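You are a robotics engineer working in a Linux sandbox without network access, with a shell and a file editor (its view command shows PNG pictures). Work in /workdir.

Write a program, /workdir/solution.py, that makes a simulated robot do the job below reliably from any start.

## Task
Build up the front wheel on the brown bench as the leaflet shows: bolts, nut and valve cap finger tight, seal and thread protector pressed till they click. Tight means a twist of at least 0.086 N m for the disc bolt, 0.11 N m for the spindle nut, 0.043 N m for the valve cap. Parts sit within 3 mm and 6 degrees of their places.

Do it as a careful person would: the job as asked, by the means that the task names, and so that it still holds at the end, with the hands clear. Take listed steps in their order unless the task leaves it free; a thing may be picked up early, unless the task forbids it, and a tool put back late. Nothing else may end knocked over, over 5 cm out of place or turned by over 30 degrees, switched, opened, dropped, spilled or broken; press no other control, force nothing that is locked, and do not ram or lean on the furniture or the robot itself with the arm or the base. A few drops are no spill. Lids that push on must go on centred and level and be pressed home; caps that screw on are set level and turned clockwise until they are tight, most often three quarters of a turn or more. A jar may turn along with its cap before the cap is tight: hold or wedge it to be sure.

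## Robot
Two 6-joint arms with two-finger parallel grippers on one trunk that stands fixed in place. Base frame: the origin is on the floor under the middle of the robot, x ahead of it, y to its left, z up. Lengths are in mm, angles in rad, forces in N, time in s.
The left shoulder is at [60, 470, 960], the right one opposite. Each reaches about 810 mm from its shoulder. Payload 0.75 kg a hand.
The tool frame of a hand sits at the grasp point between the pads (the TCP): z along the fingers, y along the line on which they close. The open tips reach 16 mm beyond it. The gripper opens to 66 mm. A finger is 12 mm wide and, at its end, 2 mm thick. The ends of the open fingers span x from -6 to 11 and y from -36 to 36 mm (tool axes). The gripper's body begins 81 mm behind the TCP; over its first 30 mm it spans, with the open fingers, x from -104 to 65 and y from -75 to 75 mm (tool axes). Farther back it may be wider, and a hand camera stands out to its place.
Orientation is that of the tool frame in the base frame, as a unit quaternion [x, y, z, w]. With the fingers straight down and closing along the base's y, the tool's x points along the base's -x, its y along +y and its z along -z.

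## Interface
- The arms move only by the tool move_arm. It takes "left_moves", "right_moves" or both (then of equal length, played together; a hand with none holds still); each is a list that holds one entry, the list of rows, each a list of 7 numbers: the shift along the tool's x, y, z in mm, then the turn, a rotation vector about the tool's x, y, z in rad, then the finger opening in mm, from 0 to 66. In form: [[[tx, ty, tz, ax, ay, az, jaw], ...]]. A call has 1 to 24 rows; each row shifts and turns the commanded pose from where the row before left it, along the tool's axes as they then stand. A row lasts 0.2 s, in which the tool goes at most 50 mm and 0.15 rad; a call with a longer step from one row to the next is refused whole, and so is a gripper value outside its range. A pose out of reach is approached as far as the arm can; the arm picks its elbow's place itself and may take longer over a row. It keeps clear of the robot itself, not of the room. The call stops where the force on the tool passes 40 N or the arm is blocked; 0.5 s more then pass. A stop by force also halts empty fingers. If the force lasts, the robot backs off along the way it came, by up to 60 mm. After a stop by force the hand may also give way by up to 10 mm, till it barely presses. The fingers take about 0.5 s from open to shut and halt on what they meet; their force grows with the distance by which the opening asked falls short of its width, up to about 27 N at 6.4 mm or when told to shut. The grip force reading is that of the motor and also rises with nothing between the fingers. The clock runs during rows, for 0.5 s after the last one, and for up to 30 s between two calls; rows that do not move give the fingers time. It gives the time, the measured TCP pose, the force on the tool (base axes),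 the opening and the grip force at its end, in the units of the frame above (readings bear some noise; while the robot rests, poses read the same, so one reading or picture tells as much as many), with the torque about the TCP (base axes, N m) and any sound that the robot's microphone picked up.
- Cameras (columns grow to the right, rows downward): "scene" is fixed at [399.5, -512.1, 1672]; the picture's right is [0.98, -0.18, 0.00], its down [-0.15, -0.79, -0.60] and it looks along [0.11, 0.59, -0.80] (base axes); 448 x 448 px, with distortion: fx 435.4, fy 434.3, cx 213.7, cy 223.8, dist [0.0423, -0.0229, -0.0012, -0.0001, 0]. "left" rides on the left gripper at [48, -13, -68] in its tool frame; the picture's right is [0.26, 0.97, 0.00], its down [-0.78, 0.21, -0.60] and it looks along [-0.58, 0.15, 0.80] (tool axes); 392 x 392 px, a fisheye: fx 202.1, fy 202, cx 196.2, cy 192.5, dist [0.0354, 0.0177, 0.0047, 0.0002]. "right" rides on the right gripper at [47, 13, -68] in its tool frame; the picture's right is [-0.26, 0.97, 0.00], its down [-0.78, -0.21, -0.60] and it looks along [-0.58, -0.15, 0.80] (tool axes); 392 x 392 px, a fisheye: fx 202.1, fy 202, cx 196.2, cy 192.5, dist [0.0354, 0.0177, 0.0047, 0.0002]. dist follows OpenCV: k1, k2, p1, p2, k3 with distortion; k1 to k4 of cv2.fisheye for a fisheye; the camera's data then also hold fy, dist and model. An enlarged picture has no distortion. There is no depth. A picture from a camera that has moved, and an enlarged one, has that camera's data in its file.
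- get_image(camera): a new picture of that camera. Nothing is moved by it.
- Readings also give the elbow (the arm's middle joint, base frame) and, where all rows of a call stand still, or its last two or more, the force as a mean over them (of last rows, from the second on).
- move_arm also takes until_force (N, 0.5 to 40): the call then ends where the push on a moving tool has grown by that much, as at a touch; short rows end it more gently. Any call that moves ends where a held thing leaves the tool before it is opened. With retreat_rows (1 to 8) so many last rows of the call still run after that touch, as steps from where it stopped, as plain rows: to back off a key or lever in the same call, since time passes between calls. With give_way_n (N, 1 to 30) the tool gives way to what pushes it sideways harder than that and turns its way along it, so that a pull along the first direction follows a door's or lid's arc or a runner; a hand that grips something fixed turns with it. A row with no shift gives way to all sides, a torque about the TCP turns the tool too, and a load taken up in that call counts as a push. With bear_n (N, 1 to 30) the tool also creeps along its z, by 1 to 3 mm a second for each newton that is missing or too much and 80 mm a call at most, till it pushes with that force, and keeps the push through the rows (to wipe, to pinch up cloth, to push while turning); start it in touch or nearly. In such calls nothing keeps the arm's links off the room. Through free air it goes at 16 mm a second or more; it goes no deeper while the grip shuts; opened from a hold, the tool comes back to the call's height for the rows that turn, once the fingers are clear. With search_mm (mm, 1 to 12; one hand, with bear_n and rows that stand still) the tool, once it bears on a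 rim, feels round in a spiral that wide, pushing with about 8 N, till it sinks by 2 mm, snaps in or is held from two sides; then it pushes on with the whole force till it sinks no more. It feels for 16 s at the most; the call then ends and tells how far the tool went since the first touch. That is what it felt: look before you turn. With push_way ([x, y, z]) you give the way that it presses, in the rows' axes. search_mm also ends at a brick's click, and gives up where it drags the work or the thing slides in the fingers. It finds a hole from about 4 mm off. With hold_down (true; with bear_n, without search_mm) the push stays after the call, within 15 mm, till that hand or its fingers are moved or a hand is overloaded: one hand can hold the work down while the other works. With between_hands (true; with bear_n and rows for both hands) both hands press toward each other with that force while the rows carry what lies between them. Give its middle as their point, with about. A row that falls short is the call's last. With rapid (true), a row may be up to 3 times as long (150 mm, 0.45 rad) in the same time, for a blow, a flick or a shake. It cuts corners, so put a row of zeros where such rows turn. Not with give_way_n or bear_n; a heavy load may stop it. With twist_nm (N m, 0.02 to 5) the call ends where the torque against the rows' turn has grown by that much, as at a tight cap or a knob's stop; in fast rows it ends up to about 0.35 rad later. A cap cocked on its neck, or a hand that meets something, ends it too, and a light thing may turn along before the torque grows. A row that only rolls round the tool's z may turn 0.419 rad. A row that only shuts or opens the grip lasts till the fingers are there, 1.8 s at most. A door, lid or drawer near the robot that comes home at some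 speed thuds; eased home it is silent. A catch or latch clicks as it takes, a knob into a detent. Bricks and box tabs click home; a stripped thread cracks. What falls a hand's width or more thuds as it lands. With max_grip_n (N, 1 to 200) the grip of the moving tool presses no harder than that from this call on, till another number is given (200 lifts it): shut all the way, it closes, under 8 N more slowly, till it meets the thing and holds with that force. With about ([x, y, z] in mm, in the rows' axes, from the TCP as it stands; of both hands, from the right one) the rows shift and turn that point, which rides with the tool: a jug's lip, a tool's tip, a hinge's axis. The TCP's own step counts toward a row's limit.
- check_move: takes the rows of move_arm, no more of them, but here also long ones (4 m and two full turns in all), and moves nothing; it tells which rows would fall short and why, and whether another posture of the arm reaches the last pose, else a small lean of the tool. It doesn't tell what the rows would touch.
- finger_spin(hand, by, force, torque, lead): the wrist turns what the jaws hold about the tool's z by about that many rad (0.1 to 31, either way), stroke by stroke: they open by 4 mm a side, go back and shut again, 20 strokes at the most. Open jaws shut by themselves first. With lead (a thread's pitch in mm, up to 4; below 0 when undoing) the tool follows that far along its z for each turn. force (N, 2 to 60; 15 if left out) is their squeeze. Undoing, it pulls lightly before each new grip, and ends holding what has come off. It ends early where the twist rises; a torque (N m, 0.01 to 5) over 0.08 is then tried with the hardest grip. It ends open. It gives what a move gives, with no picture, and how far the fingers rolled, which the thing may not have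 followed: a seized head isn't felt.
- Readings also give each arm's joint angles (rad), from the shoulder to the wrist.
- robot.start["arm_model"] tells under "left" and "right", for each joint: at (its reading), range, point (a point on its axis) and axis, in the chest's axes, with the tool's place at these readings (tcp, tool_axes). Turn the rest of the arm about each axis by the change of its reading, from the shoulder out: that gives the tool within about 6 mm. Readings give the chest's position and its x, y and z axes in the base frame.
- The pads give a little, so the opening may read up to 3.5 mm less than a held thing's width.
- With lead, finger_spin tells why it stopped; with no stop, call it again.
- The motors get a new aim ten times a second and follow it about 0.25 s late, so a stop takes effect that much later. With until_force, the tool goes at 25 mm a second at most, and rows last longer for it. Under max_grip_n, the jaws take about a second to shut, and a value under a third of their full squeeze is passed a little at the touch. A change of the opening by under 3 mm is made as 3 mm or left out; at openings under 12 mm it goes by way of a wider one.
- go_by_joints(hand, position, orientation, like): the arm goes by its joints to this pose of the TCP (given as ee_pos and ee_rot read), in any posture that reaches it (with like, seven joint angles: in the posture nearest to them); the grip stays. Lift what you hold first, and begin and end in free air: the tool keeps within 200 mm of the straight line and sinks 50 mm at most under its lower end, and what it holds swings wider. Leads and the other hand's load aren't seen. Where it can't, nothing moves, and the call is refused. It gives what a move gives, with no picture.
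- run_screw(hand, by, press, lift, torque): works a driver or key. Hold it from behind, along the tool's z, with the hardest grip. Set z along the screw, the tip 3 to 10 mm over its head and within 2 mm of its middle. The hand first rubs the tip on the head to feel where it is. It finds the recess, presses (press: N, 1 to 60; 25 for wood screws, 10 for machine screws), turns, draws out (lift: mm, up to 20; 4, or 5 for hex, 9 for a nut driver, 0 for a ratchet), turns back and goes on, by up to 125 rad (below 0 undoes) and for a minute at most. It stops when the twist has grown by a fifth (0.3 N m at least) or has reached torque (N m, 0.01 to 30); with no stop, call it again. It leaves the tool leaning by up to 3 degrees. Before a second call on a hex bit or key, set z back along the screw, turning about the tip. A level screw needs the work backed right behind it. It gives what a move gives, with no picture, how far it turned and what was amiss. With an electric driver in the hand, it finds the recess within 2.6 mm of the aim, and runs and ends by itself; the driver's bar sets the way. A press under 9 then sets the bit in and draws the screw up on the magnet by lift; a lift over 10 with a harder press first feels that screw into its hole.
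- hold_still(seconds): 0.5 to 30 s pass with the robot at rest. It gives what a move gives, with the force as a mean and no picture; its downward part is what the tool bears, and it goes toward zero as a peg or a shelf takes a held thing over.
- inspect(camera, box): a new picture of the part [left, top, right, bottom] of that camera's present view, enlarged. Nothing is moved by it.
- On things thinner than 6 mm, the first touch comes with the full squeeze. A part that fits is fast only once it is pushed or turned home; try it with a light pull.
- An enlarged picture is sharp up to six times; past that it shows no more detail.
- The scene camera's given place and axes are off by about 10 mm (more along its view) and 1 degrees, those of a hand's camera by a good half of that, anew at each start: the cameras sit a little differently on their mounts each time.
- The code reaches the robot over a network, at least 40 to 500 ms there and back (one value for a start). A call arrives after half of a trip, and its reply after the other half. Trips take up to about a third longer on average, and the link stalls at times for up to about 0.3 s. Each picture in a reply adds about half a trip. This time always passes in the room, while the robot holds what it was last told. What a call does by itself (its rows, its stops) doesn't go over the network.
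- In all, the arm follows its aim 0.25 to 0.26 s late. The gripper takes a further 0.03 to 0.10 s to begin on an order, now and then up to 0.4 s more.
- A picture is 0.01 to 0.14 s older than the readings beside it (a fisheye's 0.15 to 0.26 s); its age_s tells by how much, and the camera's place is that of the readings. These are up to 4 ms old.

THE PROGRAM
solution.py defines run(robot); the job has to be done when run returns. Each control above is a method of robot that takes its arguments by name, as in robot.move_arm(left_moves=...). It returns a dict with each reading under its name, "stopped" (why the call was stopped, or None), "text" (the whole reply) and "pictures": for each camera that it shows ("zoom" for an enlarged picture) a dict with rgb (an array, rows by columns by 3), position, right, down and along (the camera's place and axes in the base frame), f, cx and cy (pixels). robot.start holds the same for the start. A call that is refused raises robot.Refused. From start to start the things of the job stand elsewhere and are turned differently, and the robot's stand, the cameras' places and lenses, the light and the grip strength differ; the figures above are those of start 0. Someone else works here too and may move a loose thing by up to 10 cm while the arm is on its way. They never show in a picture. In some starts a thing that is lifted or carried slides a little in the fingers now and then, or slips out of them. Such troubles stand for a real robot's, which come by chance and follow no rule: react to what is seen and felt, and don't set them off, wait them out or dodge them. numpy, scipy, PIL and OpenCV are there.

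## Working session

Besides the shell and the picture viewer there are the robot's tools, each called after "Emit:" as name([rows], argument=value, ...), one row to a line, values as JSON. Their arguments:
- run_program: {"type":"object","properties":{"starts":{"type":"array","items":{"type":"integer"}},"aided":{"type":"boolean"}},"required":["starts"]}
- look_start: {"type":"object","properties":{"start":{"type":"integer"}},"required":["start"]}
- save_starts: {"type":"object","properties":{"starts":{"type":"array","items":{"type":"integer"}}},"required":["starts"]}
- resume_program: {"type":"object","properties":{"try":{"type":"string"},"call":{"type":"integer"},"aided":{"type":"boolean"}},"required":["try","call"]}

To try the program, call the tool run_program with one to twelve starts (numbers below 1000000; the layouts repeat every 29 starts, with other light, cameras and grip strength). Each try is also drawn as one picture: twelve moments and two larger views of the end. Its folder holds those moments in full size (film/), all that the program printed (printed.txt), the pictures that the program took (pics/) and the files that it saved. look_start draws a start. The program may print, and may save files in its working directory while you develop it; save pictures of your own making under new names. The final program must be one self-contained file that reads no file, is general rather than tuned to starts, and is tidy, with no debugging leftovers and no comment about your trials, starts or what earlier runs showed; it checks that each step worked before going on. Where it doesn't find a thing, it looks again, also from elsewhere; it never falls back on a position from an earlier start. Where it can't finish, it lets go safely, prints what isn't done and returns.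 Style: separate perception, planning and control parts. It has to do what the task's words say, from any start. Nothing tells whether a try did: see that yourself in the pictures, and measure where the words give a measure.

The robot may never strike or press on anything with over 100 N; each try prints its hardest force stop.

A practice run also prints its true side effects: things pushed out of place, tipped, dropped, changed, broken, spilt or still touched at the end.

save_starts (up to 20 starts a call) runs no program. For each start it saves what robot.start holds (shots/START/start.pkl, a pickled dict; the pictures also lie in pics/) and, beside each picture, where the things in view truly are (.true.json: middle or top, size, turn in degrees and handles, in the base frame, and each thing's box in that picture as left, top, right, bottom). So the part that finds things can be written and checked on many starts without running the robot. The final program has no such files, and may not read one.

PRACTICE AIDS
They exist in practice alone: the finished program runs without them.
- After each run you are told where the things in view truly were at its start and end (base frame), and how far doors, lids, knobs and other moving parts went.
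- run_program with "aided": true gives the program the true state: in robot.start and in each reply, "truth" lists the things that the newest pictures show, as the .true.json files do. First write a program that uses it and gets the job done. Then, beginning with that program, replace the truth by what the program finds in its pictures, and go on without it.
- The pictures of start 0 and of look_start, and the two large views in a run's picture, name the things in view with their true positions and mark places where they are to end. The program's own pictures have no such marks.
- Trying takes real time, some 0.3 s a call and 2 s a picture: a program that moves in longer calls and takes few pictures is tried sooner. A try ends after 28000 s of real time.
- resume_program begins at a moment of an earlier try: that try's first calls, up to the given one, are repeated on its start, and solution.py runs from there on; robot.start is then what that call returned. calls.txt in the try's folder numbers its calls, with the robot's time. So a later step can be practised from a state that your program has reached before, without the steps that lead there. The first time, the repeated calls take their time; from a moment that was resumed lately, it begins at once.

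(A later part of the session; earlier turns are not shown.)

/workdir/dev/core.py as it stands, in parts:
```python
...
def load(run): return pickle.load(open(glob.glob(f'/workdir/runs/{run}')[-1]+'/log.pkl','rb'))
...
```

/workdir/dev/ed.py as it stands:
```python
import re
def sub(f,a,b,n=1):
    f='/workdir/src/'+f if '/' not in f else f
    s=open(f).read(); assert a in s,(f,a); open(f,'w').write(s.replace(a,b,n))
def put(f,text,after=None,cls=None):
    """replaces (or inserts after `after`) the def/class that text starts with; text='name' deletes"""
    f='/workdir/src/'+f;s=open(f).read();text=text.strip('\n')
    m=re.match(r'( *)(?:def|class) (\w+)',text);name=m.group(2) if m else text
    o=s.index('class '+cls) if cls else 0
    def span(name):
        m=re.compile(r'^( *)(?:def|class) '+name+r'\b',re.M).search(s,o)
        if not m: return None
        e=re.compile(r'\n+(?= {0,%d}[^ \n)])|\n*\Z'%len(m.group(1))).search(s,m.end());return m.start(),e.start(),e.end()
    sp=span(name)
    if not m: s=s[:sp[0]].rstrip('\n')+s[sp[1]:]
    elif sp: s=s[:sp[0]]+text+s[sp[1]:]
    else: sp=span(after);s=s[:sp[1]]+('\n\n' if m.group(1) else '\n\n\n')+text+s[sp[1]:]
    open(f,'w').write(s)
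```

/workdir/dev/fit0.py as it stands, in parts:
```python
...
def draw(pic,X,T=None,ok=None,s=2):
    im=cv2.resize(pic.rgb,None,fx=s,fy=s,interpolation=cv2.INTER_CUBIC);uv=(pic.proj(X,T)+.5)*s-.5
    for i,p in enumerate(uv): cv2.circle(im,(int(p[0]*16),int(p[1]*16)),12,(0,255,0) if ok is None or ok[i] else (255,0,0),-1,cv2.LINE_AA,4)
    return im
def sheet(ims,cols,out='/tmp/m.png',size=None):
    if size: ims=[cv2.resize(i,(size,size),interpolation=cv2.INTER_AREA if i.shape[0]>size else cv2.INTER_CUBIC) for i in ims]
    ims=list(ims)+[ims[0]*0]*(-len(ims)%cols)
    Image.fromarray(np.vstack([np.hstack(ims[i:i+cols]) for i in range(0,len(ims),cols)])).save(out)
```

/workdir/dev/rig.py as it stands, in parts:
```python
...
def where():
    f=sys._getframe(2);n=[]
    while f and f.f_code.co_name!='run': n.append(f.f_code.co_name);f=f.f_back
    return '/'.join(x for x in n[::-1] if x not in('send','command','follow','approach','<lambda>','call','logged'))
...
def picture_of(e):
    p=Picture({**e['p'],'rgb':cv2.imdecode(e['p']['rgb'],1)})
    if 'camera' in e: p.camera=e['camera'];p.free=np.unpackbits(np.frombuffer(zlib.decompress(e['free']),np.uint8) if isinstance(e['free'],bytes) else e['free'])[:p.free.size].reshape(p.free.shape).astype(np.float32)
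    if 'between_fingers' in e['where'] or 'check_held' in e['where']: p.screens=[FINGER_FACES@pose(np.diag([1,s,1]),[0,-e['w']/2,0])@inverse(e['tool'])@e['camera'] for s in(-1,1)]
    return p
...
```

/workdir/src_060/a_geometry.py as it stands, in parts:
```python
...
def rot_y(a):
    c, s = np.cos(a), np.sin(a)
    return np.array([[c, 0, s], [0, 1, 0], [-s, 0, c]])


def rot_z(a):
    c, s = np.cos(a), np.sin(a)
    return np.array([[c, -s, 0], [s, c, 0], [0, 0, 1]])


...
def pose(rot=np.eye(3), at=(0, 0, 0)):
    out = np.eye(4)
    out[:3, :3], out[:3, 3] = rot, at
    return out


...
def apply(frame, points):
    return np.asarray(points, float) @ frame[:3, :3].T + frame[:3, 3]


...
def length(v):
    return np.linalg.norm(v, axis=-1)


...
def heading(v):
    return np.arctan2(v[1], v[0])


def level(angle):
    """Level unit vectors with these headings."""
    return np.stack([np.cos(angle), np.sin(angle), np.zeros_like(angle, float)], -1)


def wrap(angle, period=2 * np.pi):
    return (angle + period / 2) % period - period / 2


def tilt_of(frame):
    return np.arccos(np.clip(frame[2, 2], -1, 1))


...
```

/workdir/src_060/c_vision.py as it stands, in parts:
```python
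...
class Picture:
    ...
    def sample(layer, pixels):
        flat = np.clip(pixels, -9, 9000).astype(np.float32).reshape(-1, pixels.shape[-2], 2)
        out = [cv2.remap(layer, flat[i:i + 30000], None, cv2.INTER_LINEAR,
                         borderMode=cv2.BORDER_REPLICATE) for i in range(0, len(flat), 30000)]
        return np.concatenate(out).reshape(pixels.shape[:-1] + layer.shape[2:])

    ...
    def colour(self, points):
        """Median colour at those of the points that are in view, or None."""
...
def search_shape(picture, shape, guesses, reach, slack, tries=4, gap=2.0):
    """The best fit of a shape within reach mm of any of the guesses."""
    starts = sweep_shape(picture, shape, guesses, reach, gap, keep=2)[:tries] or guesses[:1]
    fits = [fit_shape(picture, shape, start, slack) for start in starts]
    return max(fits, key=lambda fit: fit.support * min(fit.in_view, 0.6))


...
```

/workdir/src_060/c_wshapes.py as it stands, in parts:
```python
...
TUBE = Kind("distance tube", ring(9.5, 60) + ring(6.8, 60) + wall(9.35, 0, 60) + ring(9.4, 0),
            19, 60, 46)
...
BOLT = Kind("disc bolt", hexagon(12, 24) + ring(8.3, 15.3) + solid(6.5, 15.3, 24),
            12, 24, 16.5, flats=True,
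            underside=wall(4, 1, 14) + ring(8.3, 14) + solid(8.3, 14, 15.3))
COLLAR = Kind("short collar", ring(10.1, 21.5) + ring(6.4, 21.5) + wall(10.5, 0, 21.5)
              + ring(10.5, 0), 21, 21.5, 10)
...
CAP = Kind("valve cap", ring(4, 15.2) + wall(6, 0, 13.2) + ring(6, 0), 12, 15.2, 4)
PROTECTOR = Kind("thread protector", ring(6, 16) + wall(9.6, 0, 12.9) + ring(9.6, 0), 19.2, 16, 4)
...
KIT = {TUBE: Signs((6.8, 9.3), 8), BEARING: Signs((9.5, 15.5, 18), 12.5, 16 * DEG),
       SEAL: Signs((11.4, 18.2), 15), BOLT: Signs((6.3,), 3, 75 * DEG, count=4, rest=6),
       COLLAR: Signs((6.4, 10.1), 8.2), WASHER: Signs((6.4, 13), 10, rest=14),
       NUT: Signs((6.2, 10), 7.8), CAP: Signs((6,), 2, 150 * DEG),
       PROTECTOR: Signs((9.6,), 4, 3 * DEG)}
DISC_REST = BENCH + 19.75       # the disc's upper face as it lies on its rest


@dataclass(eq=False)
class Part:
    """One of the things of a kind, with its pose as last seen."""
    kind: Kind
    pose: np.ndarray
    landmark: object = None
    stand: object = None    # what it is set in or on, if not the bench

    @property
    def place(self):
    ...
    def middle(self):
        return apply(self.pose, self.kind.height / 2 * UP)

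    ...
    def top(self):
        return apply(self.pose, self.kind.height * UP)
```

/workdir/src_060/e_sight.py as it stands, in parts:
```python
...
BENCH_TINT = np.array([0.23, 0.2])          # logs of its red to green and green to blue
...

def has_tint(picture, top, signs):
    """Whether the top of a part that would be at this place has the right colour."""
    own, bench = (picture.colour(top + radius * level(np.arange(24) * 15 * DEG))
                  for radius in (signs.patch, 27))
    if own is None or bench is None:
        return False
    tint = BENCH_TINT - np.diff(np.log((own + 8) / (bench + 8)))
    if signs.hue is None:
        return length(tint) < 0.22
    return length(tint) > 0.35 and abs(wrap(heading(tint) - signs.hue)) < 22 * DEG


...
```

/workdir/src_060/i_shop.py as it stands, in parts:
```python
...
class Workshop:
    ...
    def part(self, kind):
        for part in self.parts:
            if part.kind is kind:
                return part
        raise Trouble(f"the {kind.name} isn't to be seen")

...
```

View /tmp/m.png

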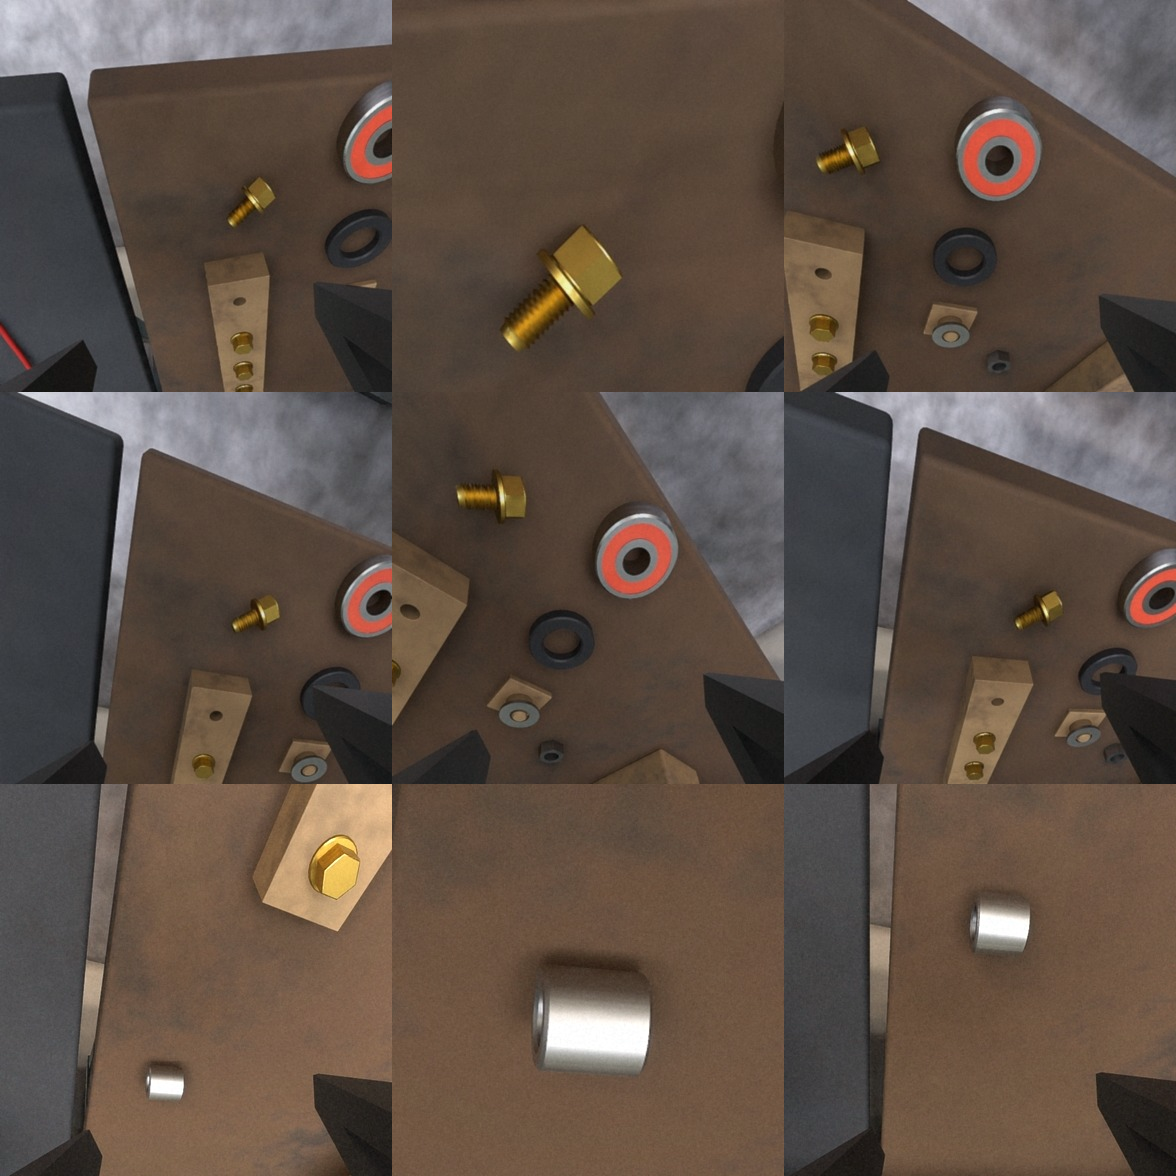

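```bash
cd /workdir/dev; python3 - <<'EOF'
from ed import *
sub('c_wshapes.py','''DISC_REST = BENCH + 19.75       # the disc's upper face as it lies on its rest
''','''DISC_REST = BENCH + 19.75       # the disc's upper face as it lies on its rest

# The parts that can lie on their side: their tilt then, and how high their middle is.
LYING = {TUBE: (90, 9.5), BOLT: (103, 8.8), COLLAR: (90, 10.5), CAP: (90, 6), PROTECTOR: (90, 9.6)}


def lying_pose(kind, middle, turn):
    """The pose of a part that lies on the bench with its top toward this heading."""
    tilt, height = LYING[kind]
    axes = rot_z(turn) @ rot_y(tilt * DEG) @ rot_z(kind.flats * 30 * DEG)
    return pose(axes, [middle[0], middle[1], BENCH + height] - kind.height / 2 * axes[:, 2])
''')
sub('c_wshapes.py','''        return apply(self.pose, self.kind.height * UP)
''','''        return apply(self.pose, self.kind.height * UP)

    @property
    def lying(self):
        return self.pose[2, 2] < 0.5
''')
put('e_sight.py','''
def has_tint(picture, top, signs):
    """Whether the top of a part that would be at this place has the right colour."""
    own, bench = (picture.colour(top + radius * level(np.arange(24) * 15 * DEG))
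                  for radius in (signs.patch, 27))
    return own is not None and bench is not None and is_tinted(own, bench, signs.hue)
''')
sub('e_sight.py','def has_tint(','''def is_tinted(own, bench, hue):
    """Which colours have this hue, judged by the bench's colour beside them. Glare pales them."""
    tint = (BENCH_TINT - np.diff(np.log((own + 8.0) / (bench + 8.0)))) @ [1, 1j]
    if hue is None:
        return np.abs(tint) < 0.22
    slack = np.where(own.max(-1) > 245, 2, 1)
    return (np.abs(tint) > 0.35 / slack) & (np.abs(wrap(np.angle(tint) - hue)) < 22 * DEG * slack)


def has_tint(''')
put('e_sight.py','''
def spot_tints(picture, cell, reach):
    """Kinds and middles of the patches that have the colour and the size of a lying part."""
    steps = np.arange(-reach - 40, reach + 41)
    places = cell + np.stack(np.meshgrid(steps, steps, 9), -1)[:, :, 0]
    pixels = picture.pixels(places)
    view, free = picture.sample(picture.rgb, pixels), picture.sample(picture.free, pixels) > 0.5
    own, bench = cv2.medianBlur(view, 3), cv2.medianBlur(view, 71)
    for kind in LYING:
        patches = (is_tinted(own, bench, KIT[kind].hue) & free).astype(np.uint8)
        patches = cv2.morphologyEx(patches, cv2.MORPH_CLOSE, np.ones((3, 3)))
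        count, labels = cv2.connectedComponents(cv2.morphologyEx(patches, cv2.MORPH_OPEN, np.ones((5, 5))))
        for patch in (places[labels == label] for label in range(1, count)):
            if (0.4 < len(patch) / (kind.width * kind.height) < 2
                    and length(patch.mean(0) - cell) < reach):
                yield kind, patch.mean(0)
''',after='has_tint')
EOF
cat > lie1.py <<'EOF'
from rig import *
ims=[]
for st in (17,5,29,1,3,13):
    L=load(f'060_start{st}');n=0;t0=time.time();k=0
    for e in L:
        if e['kind']=='pic' and e['where'].endswith('scan/look') and 'seek_disc' not in e['where']:
            p=picture_of(e);cell=e['at']-10*UP;k+=1
            for kind,m in spot_tints(p,cell,72):
                f=search_shape(p,kind.shape+kind.underside,[lying_pose(kind,m,a*15*DEG) for a in range(24)],7,[3,3,3,.1,.03,.1],tries=8)
                n+=1
                if f.support>.55:
                    print(st,e['n'],kind.name,m,'%.2f %.2f'%(f.support,f.in_view),apply(f.pose,kind.height/2*UP),round(heading(f.pose[:3,2])/DEG),round(tilt_of(f.pose)/DEG))
    print(st,'pics',k,'cands',n,time.time()-t0)
EOF
python3 lie1.py | cut -c1-150 | head -90
```

```text
17 95 valve cap [418.15 132.68 749.  ] 0.68 1.00 [420.21 131.85 743.31] 156 90
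17 110 thread protector [487.37 488.14 749.  ] 0.75 1.00 [484.49 488.31 749.71] 172 89
17 133 thread protector [488.1  488.37 749.  ] 0.71 1.00 [485.19 489.66 750.08] 154 89
17 169 disc bolt [ 417.29 -216.2   749.  ] 0.68 1.00 [ 419.73 -216.66  748.2 ] 128 104
17 176 disc bolt [ 417.74 -216.32  749.  ] 0.74 1.00 [ 419.39 -217.38  747.93] 124 103
17 176 disc bolt [ 498.63 -146.67  749.  ] 0.59 1.00 [ 501.94 -141.54  747.54] -87 103
17 190 short collar [392.27  64.45 749.  ] 0.59 1.00 [391.5   59.89 750.66] 163 90
17 203 short collar [ 545.34 -205.41  749.  ] 0.68 1.00 [ 553.7  -205.58  749.9 ] 96 89
17 218 disc bolt [ 527.34 -209.26  749.  ] 0.56 1.00 [ 527.55 -207.82  749.17] 1 103
17 218 disc bolt [ 571.52 -205.05  749.  ] 0.61 1.00 [ 570.99 -204.22  749.57] -1 105
17 218 short collar [ 475.68 -288.59  749.  ] 0.58 1.00 [ 471.74 -283.2   751.08] -90 88
17 227 short collar [ 667.29 -292.05  749.  ] 0.58 1.00 [ 667.4  -297.88  749.86] 90 92
17 231 short collar [ 578.13 -202.78  749.  ] 0.64 1.00 [ 585.26 -203.44  750.7 ] 96 91
17 264 valve cap [417.49 131.85 749.  ] 0.65 1.00 [420.59 133.35 744.81] 26 91
17 301 thread protector [487.97 487.65 749.  ] 0.63 1.00 [486.05 486.27 749.04] -145 89
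17 339 disc bolt [ 416.7 -215.5  749. ] 0.67 1.00 [ 418.84 -216.67  746.4 ] 129 105
17 339 short collar [ 394.68 -291.49  749.  ] 0.59 1.00 [ 399.98 -294.45  749.24] 89 94
17 339 short collar [ 471.04 -287.1   749.  ] 0.59 1.00 [ 470.04 -295.24  750.4 ] 89 93
17 345 disc bolt [ 416.83 -215.71  749.  ] 0.73 1.00 [ 418.67 -217.16  747.5 ] 127 102
17 357 short collar [391.29  66.42 749.  ] 0.59 1.00 [387.65  67.02 749.03] -1 92
17 369 disc bolt [ 522.97 -214.39  749.  ] 0.55 1.00 [ 523.33 -214.09  749.99] 40 105
17 383 disc bolt [ 525.  -205.2  749. ] 0.67 1.00 [ 525.34 -205.02  748.71] 61 103
17 383 disc bolt [ 568.93 -201.03  749.  ] 0.57 1.00 [ 569.28 -200.73  749.03] 58 104
17 392 distance tube [ 576.39 -204.33  749.  ] 0.58 1.00 [ 581.19 -197.56  751.48] 5 89
17 392 disc bolt [ 603.67 -196.66  749.  ] 0.58 1.00 [ 604.49 -196.23  748.52] 88 105
17 400 disc bolt [ 604.93 -210.34  749.  ] 0.56 1.00 [ 602.63 -207.19  749.3 ] -1 104
17 418 distance tube [ 705.05 -176.43  749.  ] 0.62 0.76 [ 705.89 -176.84  753.41] 59 90
17 418 short collar [ 705.05 -176.43  749.  ] 0.76 0.79 [ 713.9  -168.05  750.87] -38 90
17 432 valve cap [416.25 131.48 749.  ] 0.80 1.00 [418.81 132.62 746.42] 24 91
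17 446 thread protector [487.86 488.4  749.  ] 0.75 1.00 [485.2  488.03 749.23] -178 89
17 467 thread protector [488.09 488.48 749.  ] 0.73 1.00 [486.95 491.18 749.27] 114 89
17 479 short collar [574.3  624.79 749.  ] 0.60 1.00 [574.91 616.15 750.95] 40 90
17 506 disc bolt [ 416.94 -215.37  749.  ] 0.74 1.00 [ 419.67 -216.4   747.01] 129 104
17 513 disc bolt [ 417.33 -216.05  749.  ] 0.80 1.00 [ 418.85 -217.99  746.56] 125 103
17 556 disc bolt [ 564.64 -208.62  749.  ] 0.56 1.00 [ 565.64 -208.6   748.82] 43 104
17 556 short collar [ 507.76 -287.73  749.  ] 0.60 1.00 [ 508.44 -295.4   749.07] 89 95
17 pics 105 cands 156 16.385284423828125
5 89 short collar [ 280.1 -229.4  749. ] 0.73 1.00 [ 281.1  -231.36  750.64] 180 91
5 107 valve cap [300.98 140.02 749.  ] 0.58 1.00 [302.25 139.21 743.64] 147 89
5 114 thread protector [350.28 408.49 749.  ] 0.71 1.00 [348.1  408.7  748.58] 172 89
5 190 disc bolt [300.55  25.34 749.  ] 0.65 1.00 [308.11  31.33 746.28] -172 109
5 200 valve cap [301.53 137.73 749.  ] 0.82 1.00 [301.98 139.72 744.97] -108 90
5 215 disc bolt [ 449.12 -153.87  749.  ] 0.67 1.00 [ 450.49 -152.85  747.78] 0 104
5 215 disc bolt [ 360.68 -152.45  749.  ] 0.60 1.00 [ 361.03 -151.58  748.13] 61 103
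5 222 thread protector [ 512.78 -173.74  749.  ] 0.57 1.00 [ 517.41 -170.1   748.89] 38 90
5 229 short collar [ 564.89 -118.73  749.  ] 0.62 1.00 [ 573.34 -116.86  751.06] 13 93
5 229 short collar [448.28 -91.31 749.  ] 0.56 1.00 [453.49 -88.53 748.87] 157 90
5 339 disc bolt [ 361.59 -164.49  749.  ] 0.58 1.00 [ 362.86 -164.98  749.47] -76 104
5 339 short collar [ 281.61 -228.6   749.  ] 0.78 0.88 [ 281.08 -232.71  749.59] 179 90
5 345 thread protector [ 515.66 -174.73  749.  ] 0.57 1.00 [ 521.24 -171.3   748.3 ] 31 90
5 351 short collar [ 565.78 -118.29  749.  ] 0.63 1.00 [ 573.5  -116.07  751.12] 15 92
5 354 disc bolt [ 449.69 -154.51  749.  ] 0.58 1.00 [ 450.72 -152.91  747.66] -1 104
5 354 disc bolt [ 404.8  -153.09  749.  ] 0.55 1.00 [ 404.72 -152.78  749.16] 11 106
5 703 short collar [ 567.68 -182.95  749.  ] 0.73 1.00 [ 562.22 -184.02  746.49] 105 88
5 726 disc bolt [ 448.66 -154.1   749.  ] 0.60 1.00 [ 449.34 -152.88  748.47] 0 104
5 726 disc bolt [ 404.51 -153.08  749.  ] 0.55 1.00 [ 405.92 -151.69  748.45] -17 104
5 737 disc bolt [ 361.24 -164.81  749.  ] 0.56 1.00 [ 362.97 -165.67  748.17] -78 105
5 737 short collar [ 281.76 -228.6   749.  ] 0.79 0.82 [ 281.29 -230.77  751.68] 179 90
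5 746 thread protector [350.32 408.19 749.  ] 0.76 1.00 [347.86 408.92 749.01] 166 89
5 792 disc bolt [449.49 742.61 749.  ] 0.57 1.00 [444.2  746.74 750.26] 101 97
5 816 valve cap [301.35 137.76 749.  ] 0.82 1.00 [302.32 141.42 745.48] 74 91
5 827 disc bolt [ 357.14 -165.69  749.  ] 0.55 1.00 [ 357.78 -167.13  748.19] -63 104
5 832 valve cap [301.41 139.16 749.  ] 0.57 1.00 [302.77 141.05 746.06] -83 90
5 835 distance tube [385.62 289.59 749.  ] 0.68 1.00 [386.93 280.86 752.15] -92 89
5 838 thread protector [350.36 407.47 749.  ] 0.75 1.00 [351.49 407.48 748.27] 3 91
5 887 disc bolt [488.22 766.64 749.  ] 0.56 1.00 [486.04 774.8  749.08] -76 104
5 903 short collar [ 566.54 -181.52  749.  ] 0.57 1.00 [ 565.01 -180.04  748.44] 18 89
5 913 short collar [ 564.25 -181.95  749.  ] 0.56 1.00 [ 564.21 -184.54  748.71] -85 90
5 926 disc bolt [ 446.98 -149.69  749.  ] 0.61 1.00 [ 448.25 -149.79  748.69] 68 107
5 926 disc bolt [ 403.01 -148.74  749.  ] 0.62 1.00 [ 403.28 -148.58  748.99] 58 105
5 945 short collar [311.96  41.4  749.  ] 0.66 1.00 [305.78  37.72 753.49] -176 91
5 945 valve cap [301.55 137.28 749.  ] 0.79 1.00 [301.53 141.46 745.55] 88 91
5 957 disc bolt [ 306.29 -174.18  749.  ] 0.65 1.00 [ 306.56 -173.58  750.08] -124 106
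5 967 thread protector [350.48 407.92 749.  ] 0.71 1.00 [348.8  407.76 748.85] -177 89
5 1038 short collar [ 565.57 -183.33  749.  ] 0.62 1.00 [ 562.21 -184.12  751.3 ] 10 90
5 1047 short collar [ 561.4 -181.   749. ] 0.70 1.00 [ 562.64 -183.69  748.05] -85 91
5 1056 disc bolt [ 397.47 -153.87  749.  ] 0.59 1.00 [ 398.57 -152.63  748.33] 59 104
5 1056 disc bolt [ 441.81 -154.18  749.  ] 0.60 1.00 [ 442.87 -153.4   748.46] 46 103
5 1074 short collar [309.6   41.14 749.  ] 0.63 1.00 [316.44  42.55 749.9 ] 5 95
5 1074 valve cap [301.83 137.61 749.  ] 0.83 1.00 [300.8  141.09 745.86] 106 91
5 1117 short collar [ 567.82 -182.74  749.  ] 0.64 1.00 [ 560.82 -184.98  748.82] 107 90
5 1138 disc bolt [ 449.   -154.32  749.  ] 0.61 1.00 [ 449.54 -152.94  748.22] 10 106
5 1149 short collar [ 283.3  -228.14  749.  ] 0.77 0.85 [ 280.81 -231.65  750.61] 179 90
5 1153 valve cap [301.35 139.39 749.  ] 0.66 1.00 [304.48 137.1  744.33] -33 91
5 1159 thread protector [350.38 408.43 749.  ] 0.79 1.00 [348.   409.17 749.  ] 165 89
5 1231 valve cap [301.1  137.55 749.  ] 0.86 1.00 [302.18 141.32 745.25] 73 91
5 1242 disc bolt [ 357.29 -165.54  749.  ] 0.56 1.00 [ 357.86 -166.94  747.98] -63 105
5 1253 thread protector [350.48 408.04 749.  ] 0.78 1.00 [347.77 407.77 749.11] -177 89
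5 1319 short collar [ 566.63 -181.68  749.  ] 0.55 1.00 [ 571.61 -178.17  749.52] 20 91
5 1329 short collar [ 563.97 -182.02  749.  ] 0.63 1.00 [ 562.79 -182.94  746.16] -81 92Exception ignored on flushing sys.stdout:
BrokenPipeError: [Errno 32] Broken pipe
```

```bash
cd /workdir/dev; cat > lie2.py <<'EOF'
from rig import *
ims=[]
for st,kind,m in ((17,BOLT,np.array([418.,-216,749])),(5,COLLAR,np.array([563.,-184,750]))):
    L=load(f'060_start{st}')
    for e in L:
        if e['kind']=='pic' and e['where'].endswith('fit_standing/look') and length(e['at']-m)<25:
            p=picture_of(e);sh=kind.shape+kind.underside
            F=[search_shape(p,sh,[lying_pose(kind,m,a*15*DEG)],7,[3,3,3,.1,.03,.1],tries=2) for a in range(24)]
            print(st,e['n'],' '.join('%d:%.2f'%(round(heading(f.pose[:3,2])/DEG),f.support) for f in sorted(F,key=lambda f:-f.support)[:9]))
            f=max(F,key=lambda f:f.support);ims.append(draw(p,[(sh,f.pose)],1))
sheet(ims[:8],4,size=300)
EOF
python3 lie2.py
```

```text
17 171 125:0.57 -121:0.49 70:0.46 134:0.45 32:0.45 12:0.44 -41:0.44 60:0.43 -34:0.42
17 173 126:0.64 60:0.51 133:0.47 16:0.46 31:0.42 0:0.41 -16:0.40 105:0.40 -62:0.40
17 181 125:0.64 129:0.64 76:0.51 3:0.50 58:0.49 30:0.48 15:0.47 -91:0.46 -119:0.45
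17 340 127:0.84 127:0.84 -42:0.53 62:0.52 30:0.49 16:0.49 -57:0.47 48:0.46 72:0.46
17 509 127:0.86 128:0.70 13:0.55 1:0.52 106:0.51 -29:0.51 55:0.50 -15:0.50 44:0.49
17 510 127:0.86 129:0.56 2:0.52 -17:0.49 -29:0.48 26:0.48 43:0.48 107:0.46 57:0.45
17 519 127:0.71 127:0.69 4:0.52 44:0.51 180:0.49 32:0.48 58:0.47 -121:0.47 -31:0.46
17 827 126:0.74 129:0.61 32:0.57 -121:0.54 -27:0.51 -46:0.51 -1:0.49 14:0.48 -148:0.47
17 841 127:0.79 125:0.69 62:0.51 -107:0.49 34:0.49 1:0.49 46:0.48 -121:0.47 17:0.45
5 705 94:0.62 15:0.58 -74:0.54 -87:0.53 107:0.51 -165:0.47 3:0.46 40:0.43 116:0.40
5 706 96:0.79 16:0.69 -75:0.54 113:0.50 -89:0.49 104:0.49 2:0.46 -165:0.46 46:0.42
5 707 16:0.69 97:0.69 -76:0.56 -165:0.51 2:0.51 106:0.51 -86:0.47 -65:0.44 115:0.43
5 708 97:0.75 -75:0.60 105:0.59 -165:0.57 16:0.55 -86:0.49 4:0.46 115:0.42 60:0.42
5 713 95:0.53 14:0.49 -89:0.46 -77:0.45 4:0.40 -177:0.37 -167:0.36 102:0.35 61:0.32
5 714 14:0.52 -89:0.49 -77:0.48 103:0.44 96:0.41 4:0.40 -63:0.37 -167:0.36 -176:0.34
5 715 14:0.57 -90:0.46 100:0.42 4:0.40 -166:0.39 95:0.39 -80:0.38 -61:0.34 -179:0.32
5 716 13:0.54 -88:0.50 -79:0.46 -167:0.44 3:0.43 92:0.42 -177:0.40 101:0.38 -101:0.31
5 906 94:0.72 102:0.59 20:0.58 -76:0.56 30:0.49 -91:0.46 5:0.43 45:0.42 -104:0.41
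5 907 96:0.84 -87:0.66 19:0.58 103:0.56 -74:0.52 29:0.49 117:0.44 45:0.43 -164:0.42
5 908 94:0.74 -85:0.72 103:0.64 -76:0.57 17:0.57 27:0.49 0:0.48 47:0.48 75:0.46
5 909 97:0.90 -87:0.59 102:0.56 -75:0.55 14:0.52 44:0.45 -162:0.44 -105:0.44 61:0.43
5 910 96:0.84 102:0.65 18:0.55 -90:0.55 27:0.54 -76:0.51 4:0.48 -105:0.44 -58:0.44
5 914 -85:0.59 92:0.53 15:0.44 -75:0.43 -167:0.41 104:0.40 4:0.38 121:0.37 74:0.37
5 915 -85:0.57 93:0.55 102:0.51 -75:0.47 2:0.45 -177:0.41 -167:0.40 14:0.39 73:0.35
5 916 96:0.69 -85:0.58 -75:0.44 -177:0.43 15:0.43 -168:0.40 -60:0.40 104:0.38 26:0.36
5 917 96:0.65 -84:0.56 -75:0.48 105:0.46 -65:0.40 -42:0.40 15:0.40 119:0.38 -167:0.37
5 1040 6:0.62 7:0.60 -88:0.57 92:0.52 -79:0.50 -173:0.49 -169:0.48 101:0.48 29:0.34
5 1041 7:0.65 11:0.62 -81:0.59 99:0.54 -88:0.54 -173:0.50 -169:0.47 92:0.47 44:0.38
5 1042 -85:0.67 11:0.59 7:0.55 -77:0.54 103:0.53 -174:0.46 -169:0.44 92:0.43 45:0.37
5 1043 11:0.59 -81:0.58 7:0.58 104:0.52 94:0.51 -88:0.49 -169:0.46 -173:0.46 26:0.34
5 1044 -86:0.62 7:0.60 7:0.58 103:0.55 -81:0.54 93:0.46 -169:0.45 -173:0.43 -14:0.34
5 1119 15:0.71 94:0.57 -76:0.54 -165:0.51 107:0.49 1:0.48 -85:0.47 28:0.46 166:0.41
5 1120 15:0.69 -72:0.58 94:0.56 -89:0.55 3:0.51 105:0.51 -165:0.46 -67:0.43 62:0.42
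5 1121 16:0.72 93:0.61 -76:0.57 -86:0.55 -165:0.52 106:0.51 2:0.49 112:0.46 -65:0.43
5 1122 97:0.77 15:0.65 -76:0.53 106:0.51 -88:0.49 -165:0.47 -101:0.44 5:0.43 46:0.43
5 1126 96:0.71 14:0.51 -85:0.44 -74:0.43 105:0.42 4:0.41 -167:0.40 -179:0.34 -64:0.33
5 1127 101:0.49 -89:0.49 14:0.49 95:0.41 -66:0.40 -166:0.39 -76:0.39 2:0.37 -177:0.36
5 1128 13:0.54 103:0.46 -89:0.42 5:0.42 -75:0.41 95:0.38 -166:0.38 26:0.36 -65:0.35
5 1129 96:0.73 14:0.54 -89:0.47 -76:0.47 101:0.42 4:0.41 -66:0.38 -167:0.35 -177:0.34
5 1322 94:0.72 -86:0.65 102:0.60 17:0.60 -76:0.51 4:0.51 20:0.51 -58:0.45 60:0.45
5 1323 96:0.80 103:0.63 -87:0.60 -75:0.56 25:0.55 16:0.49 49:0.46 1:0.43 -17:0.42
5 1324 97:0.81 -85:0.69 -76:0.59 26:0.58 15:0.55 103:0.55 -162:0.46 120:0.44 1:0.43
5 1325 96:0.78 102:0.65 -90:0.54 17:0.54 -75:0.52 4:0.51 -60:0.46 22:0.45 48:0.45
5 1326 94:0.74 -87:0.62 17:0.57 104:0.55 -77:0.54 26:0.52 1:0.46 58:0.45 76:0.43
5 1330 -85:0.57 91:0.51 -74:0.43 2:0.42 180:0.40 102:0.40 -60:0.38 27:0.36 -167:0.36
5 1331 -85:0.57 92:0.51 -75:0.48 -167:0.43 1:0.42 101:0.41 -177:0.38 15:0.37 -103:0.35
5 1332 -85:0.55 15:0.49 92:0.47 -75:0.43 0:0.39 103:0.39 -59:0.38 -167:0.36 -102:0.36
5 1333 -85:0.58 92:0.51 -76:0.46 105:0.45 -61:0.42 1:0.42 14:0.41 60:0.41 -179:0.41
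5 1453 12:0.62 7:0.58 -88:0.56 103:0.51 -77:0.49 -169:0.46 92:0.46 -173:0.42 45:0.33
5 1454 9:0.61 -81:0.61 6:0.58 102:0.52 92:0.52 -88:0.50 -169:0.47 -173:0.44 30:0.37
5 1455 10:0.65 7:0.64 -88:0.60 -81:0.59 102:0.55 94:0.51 -173:0.48 -169:0.46 75:0.33
5 1456 7:0.65 7:0.58 -88:0.51 -174:0.48 93:0.48 103:0.46 -77:0.45 -169:0.45 -30:0.33
5 1457 -81:0.61 99:0.60 11:0.60 7:0.59 -88:0.52 -173:0.51 93:0.48 -169:0.43 -29:0.33
```

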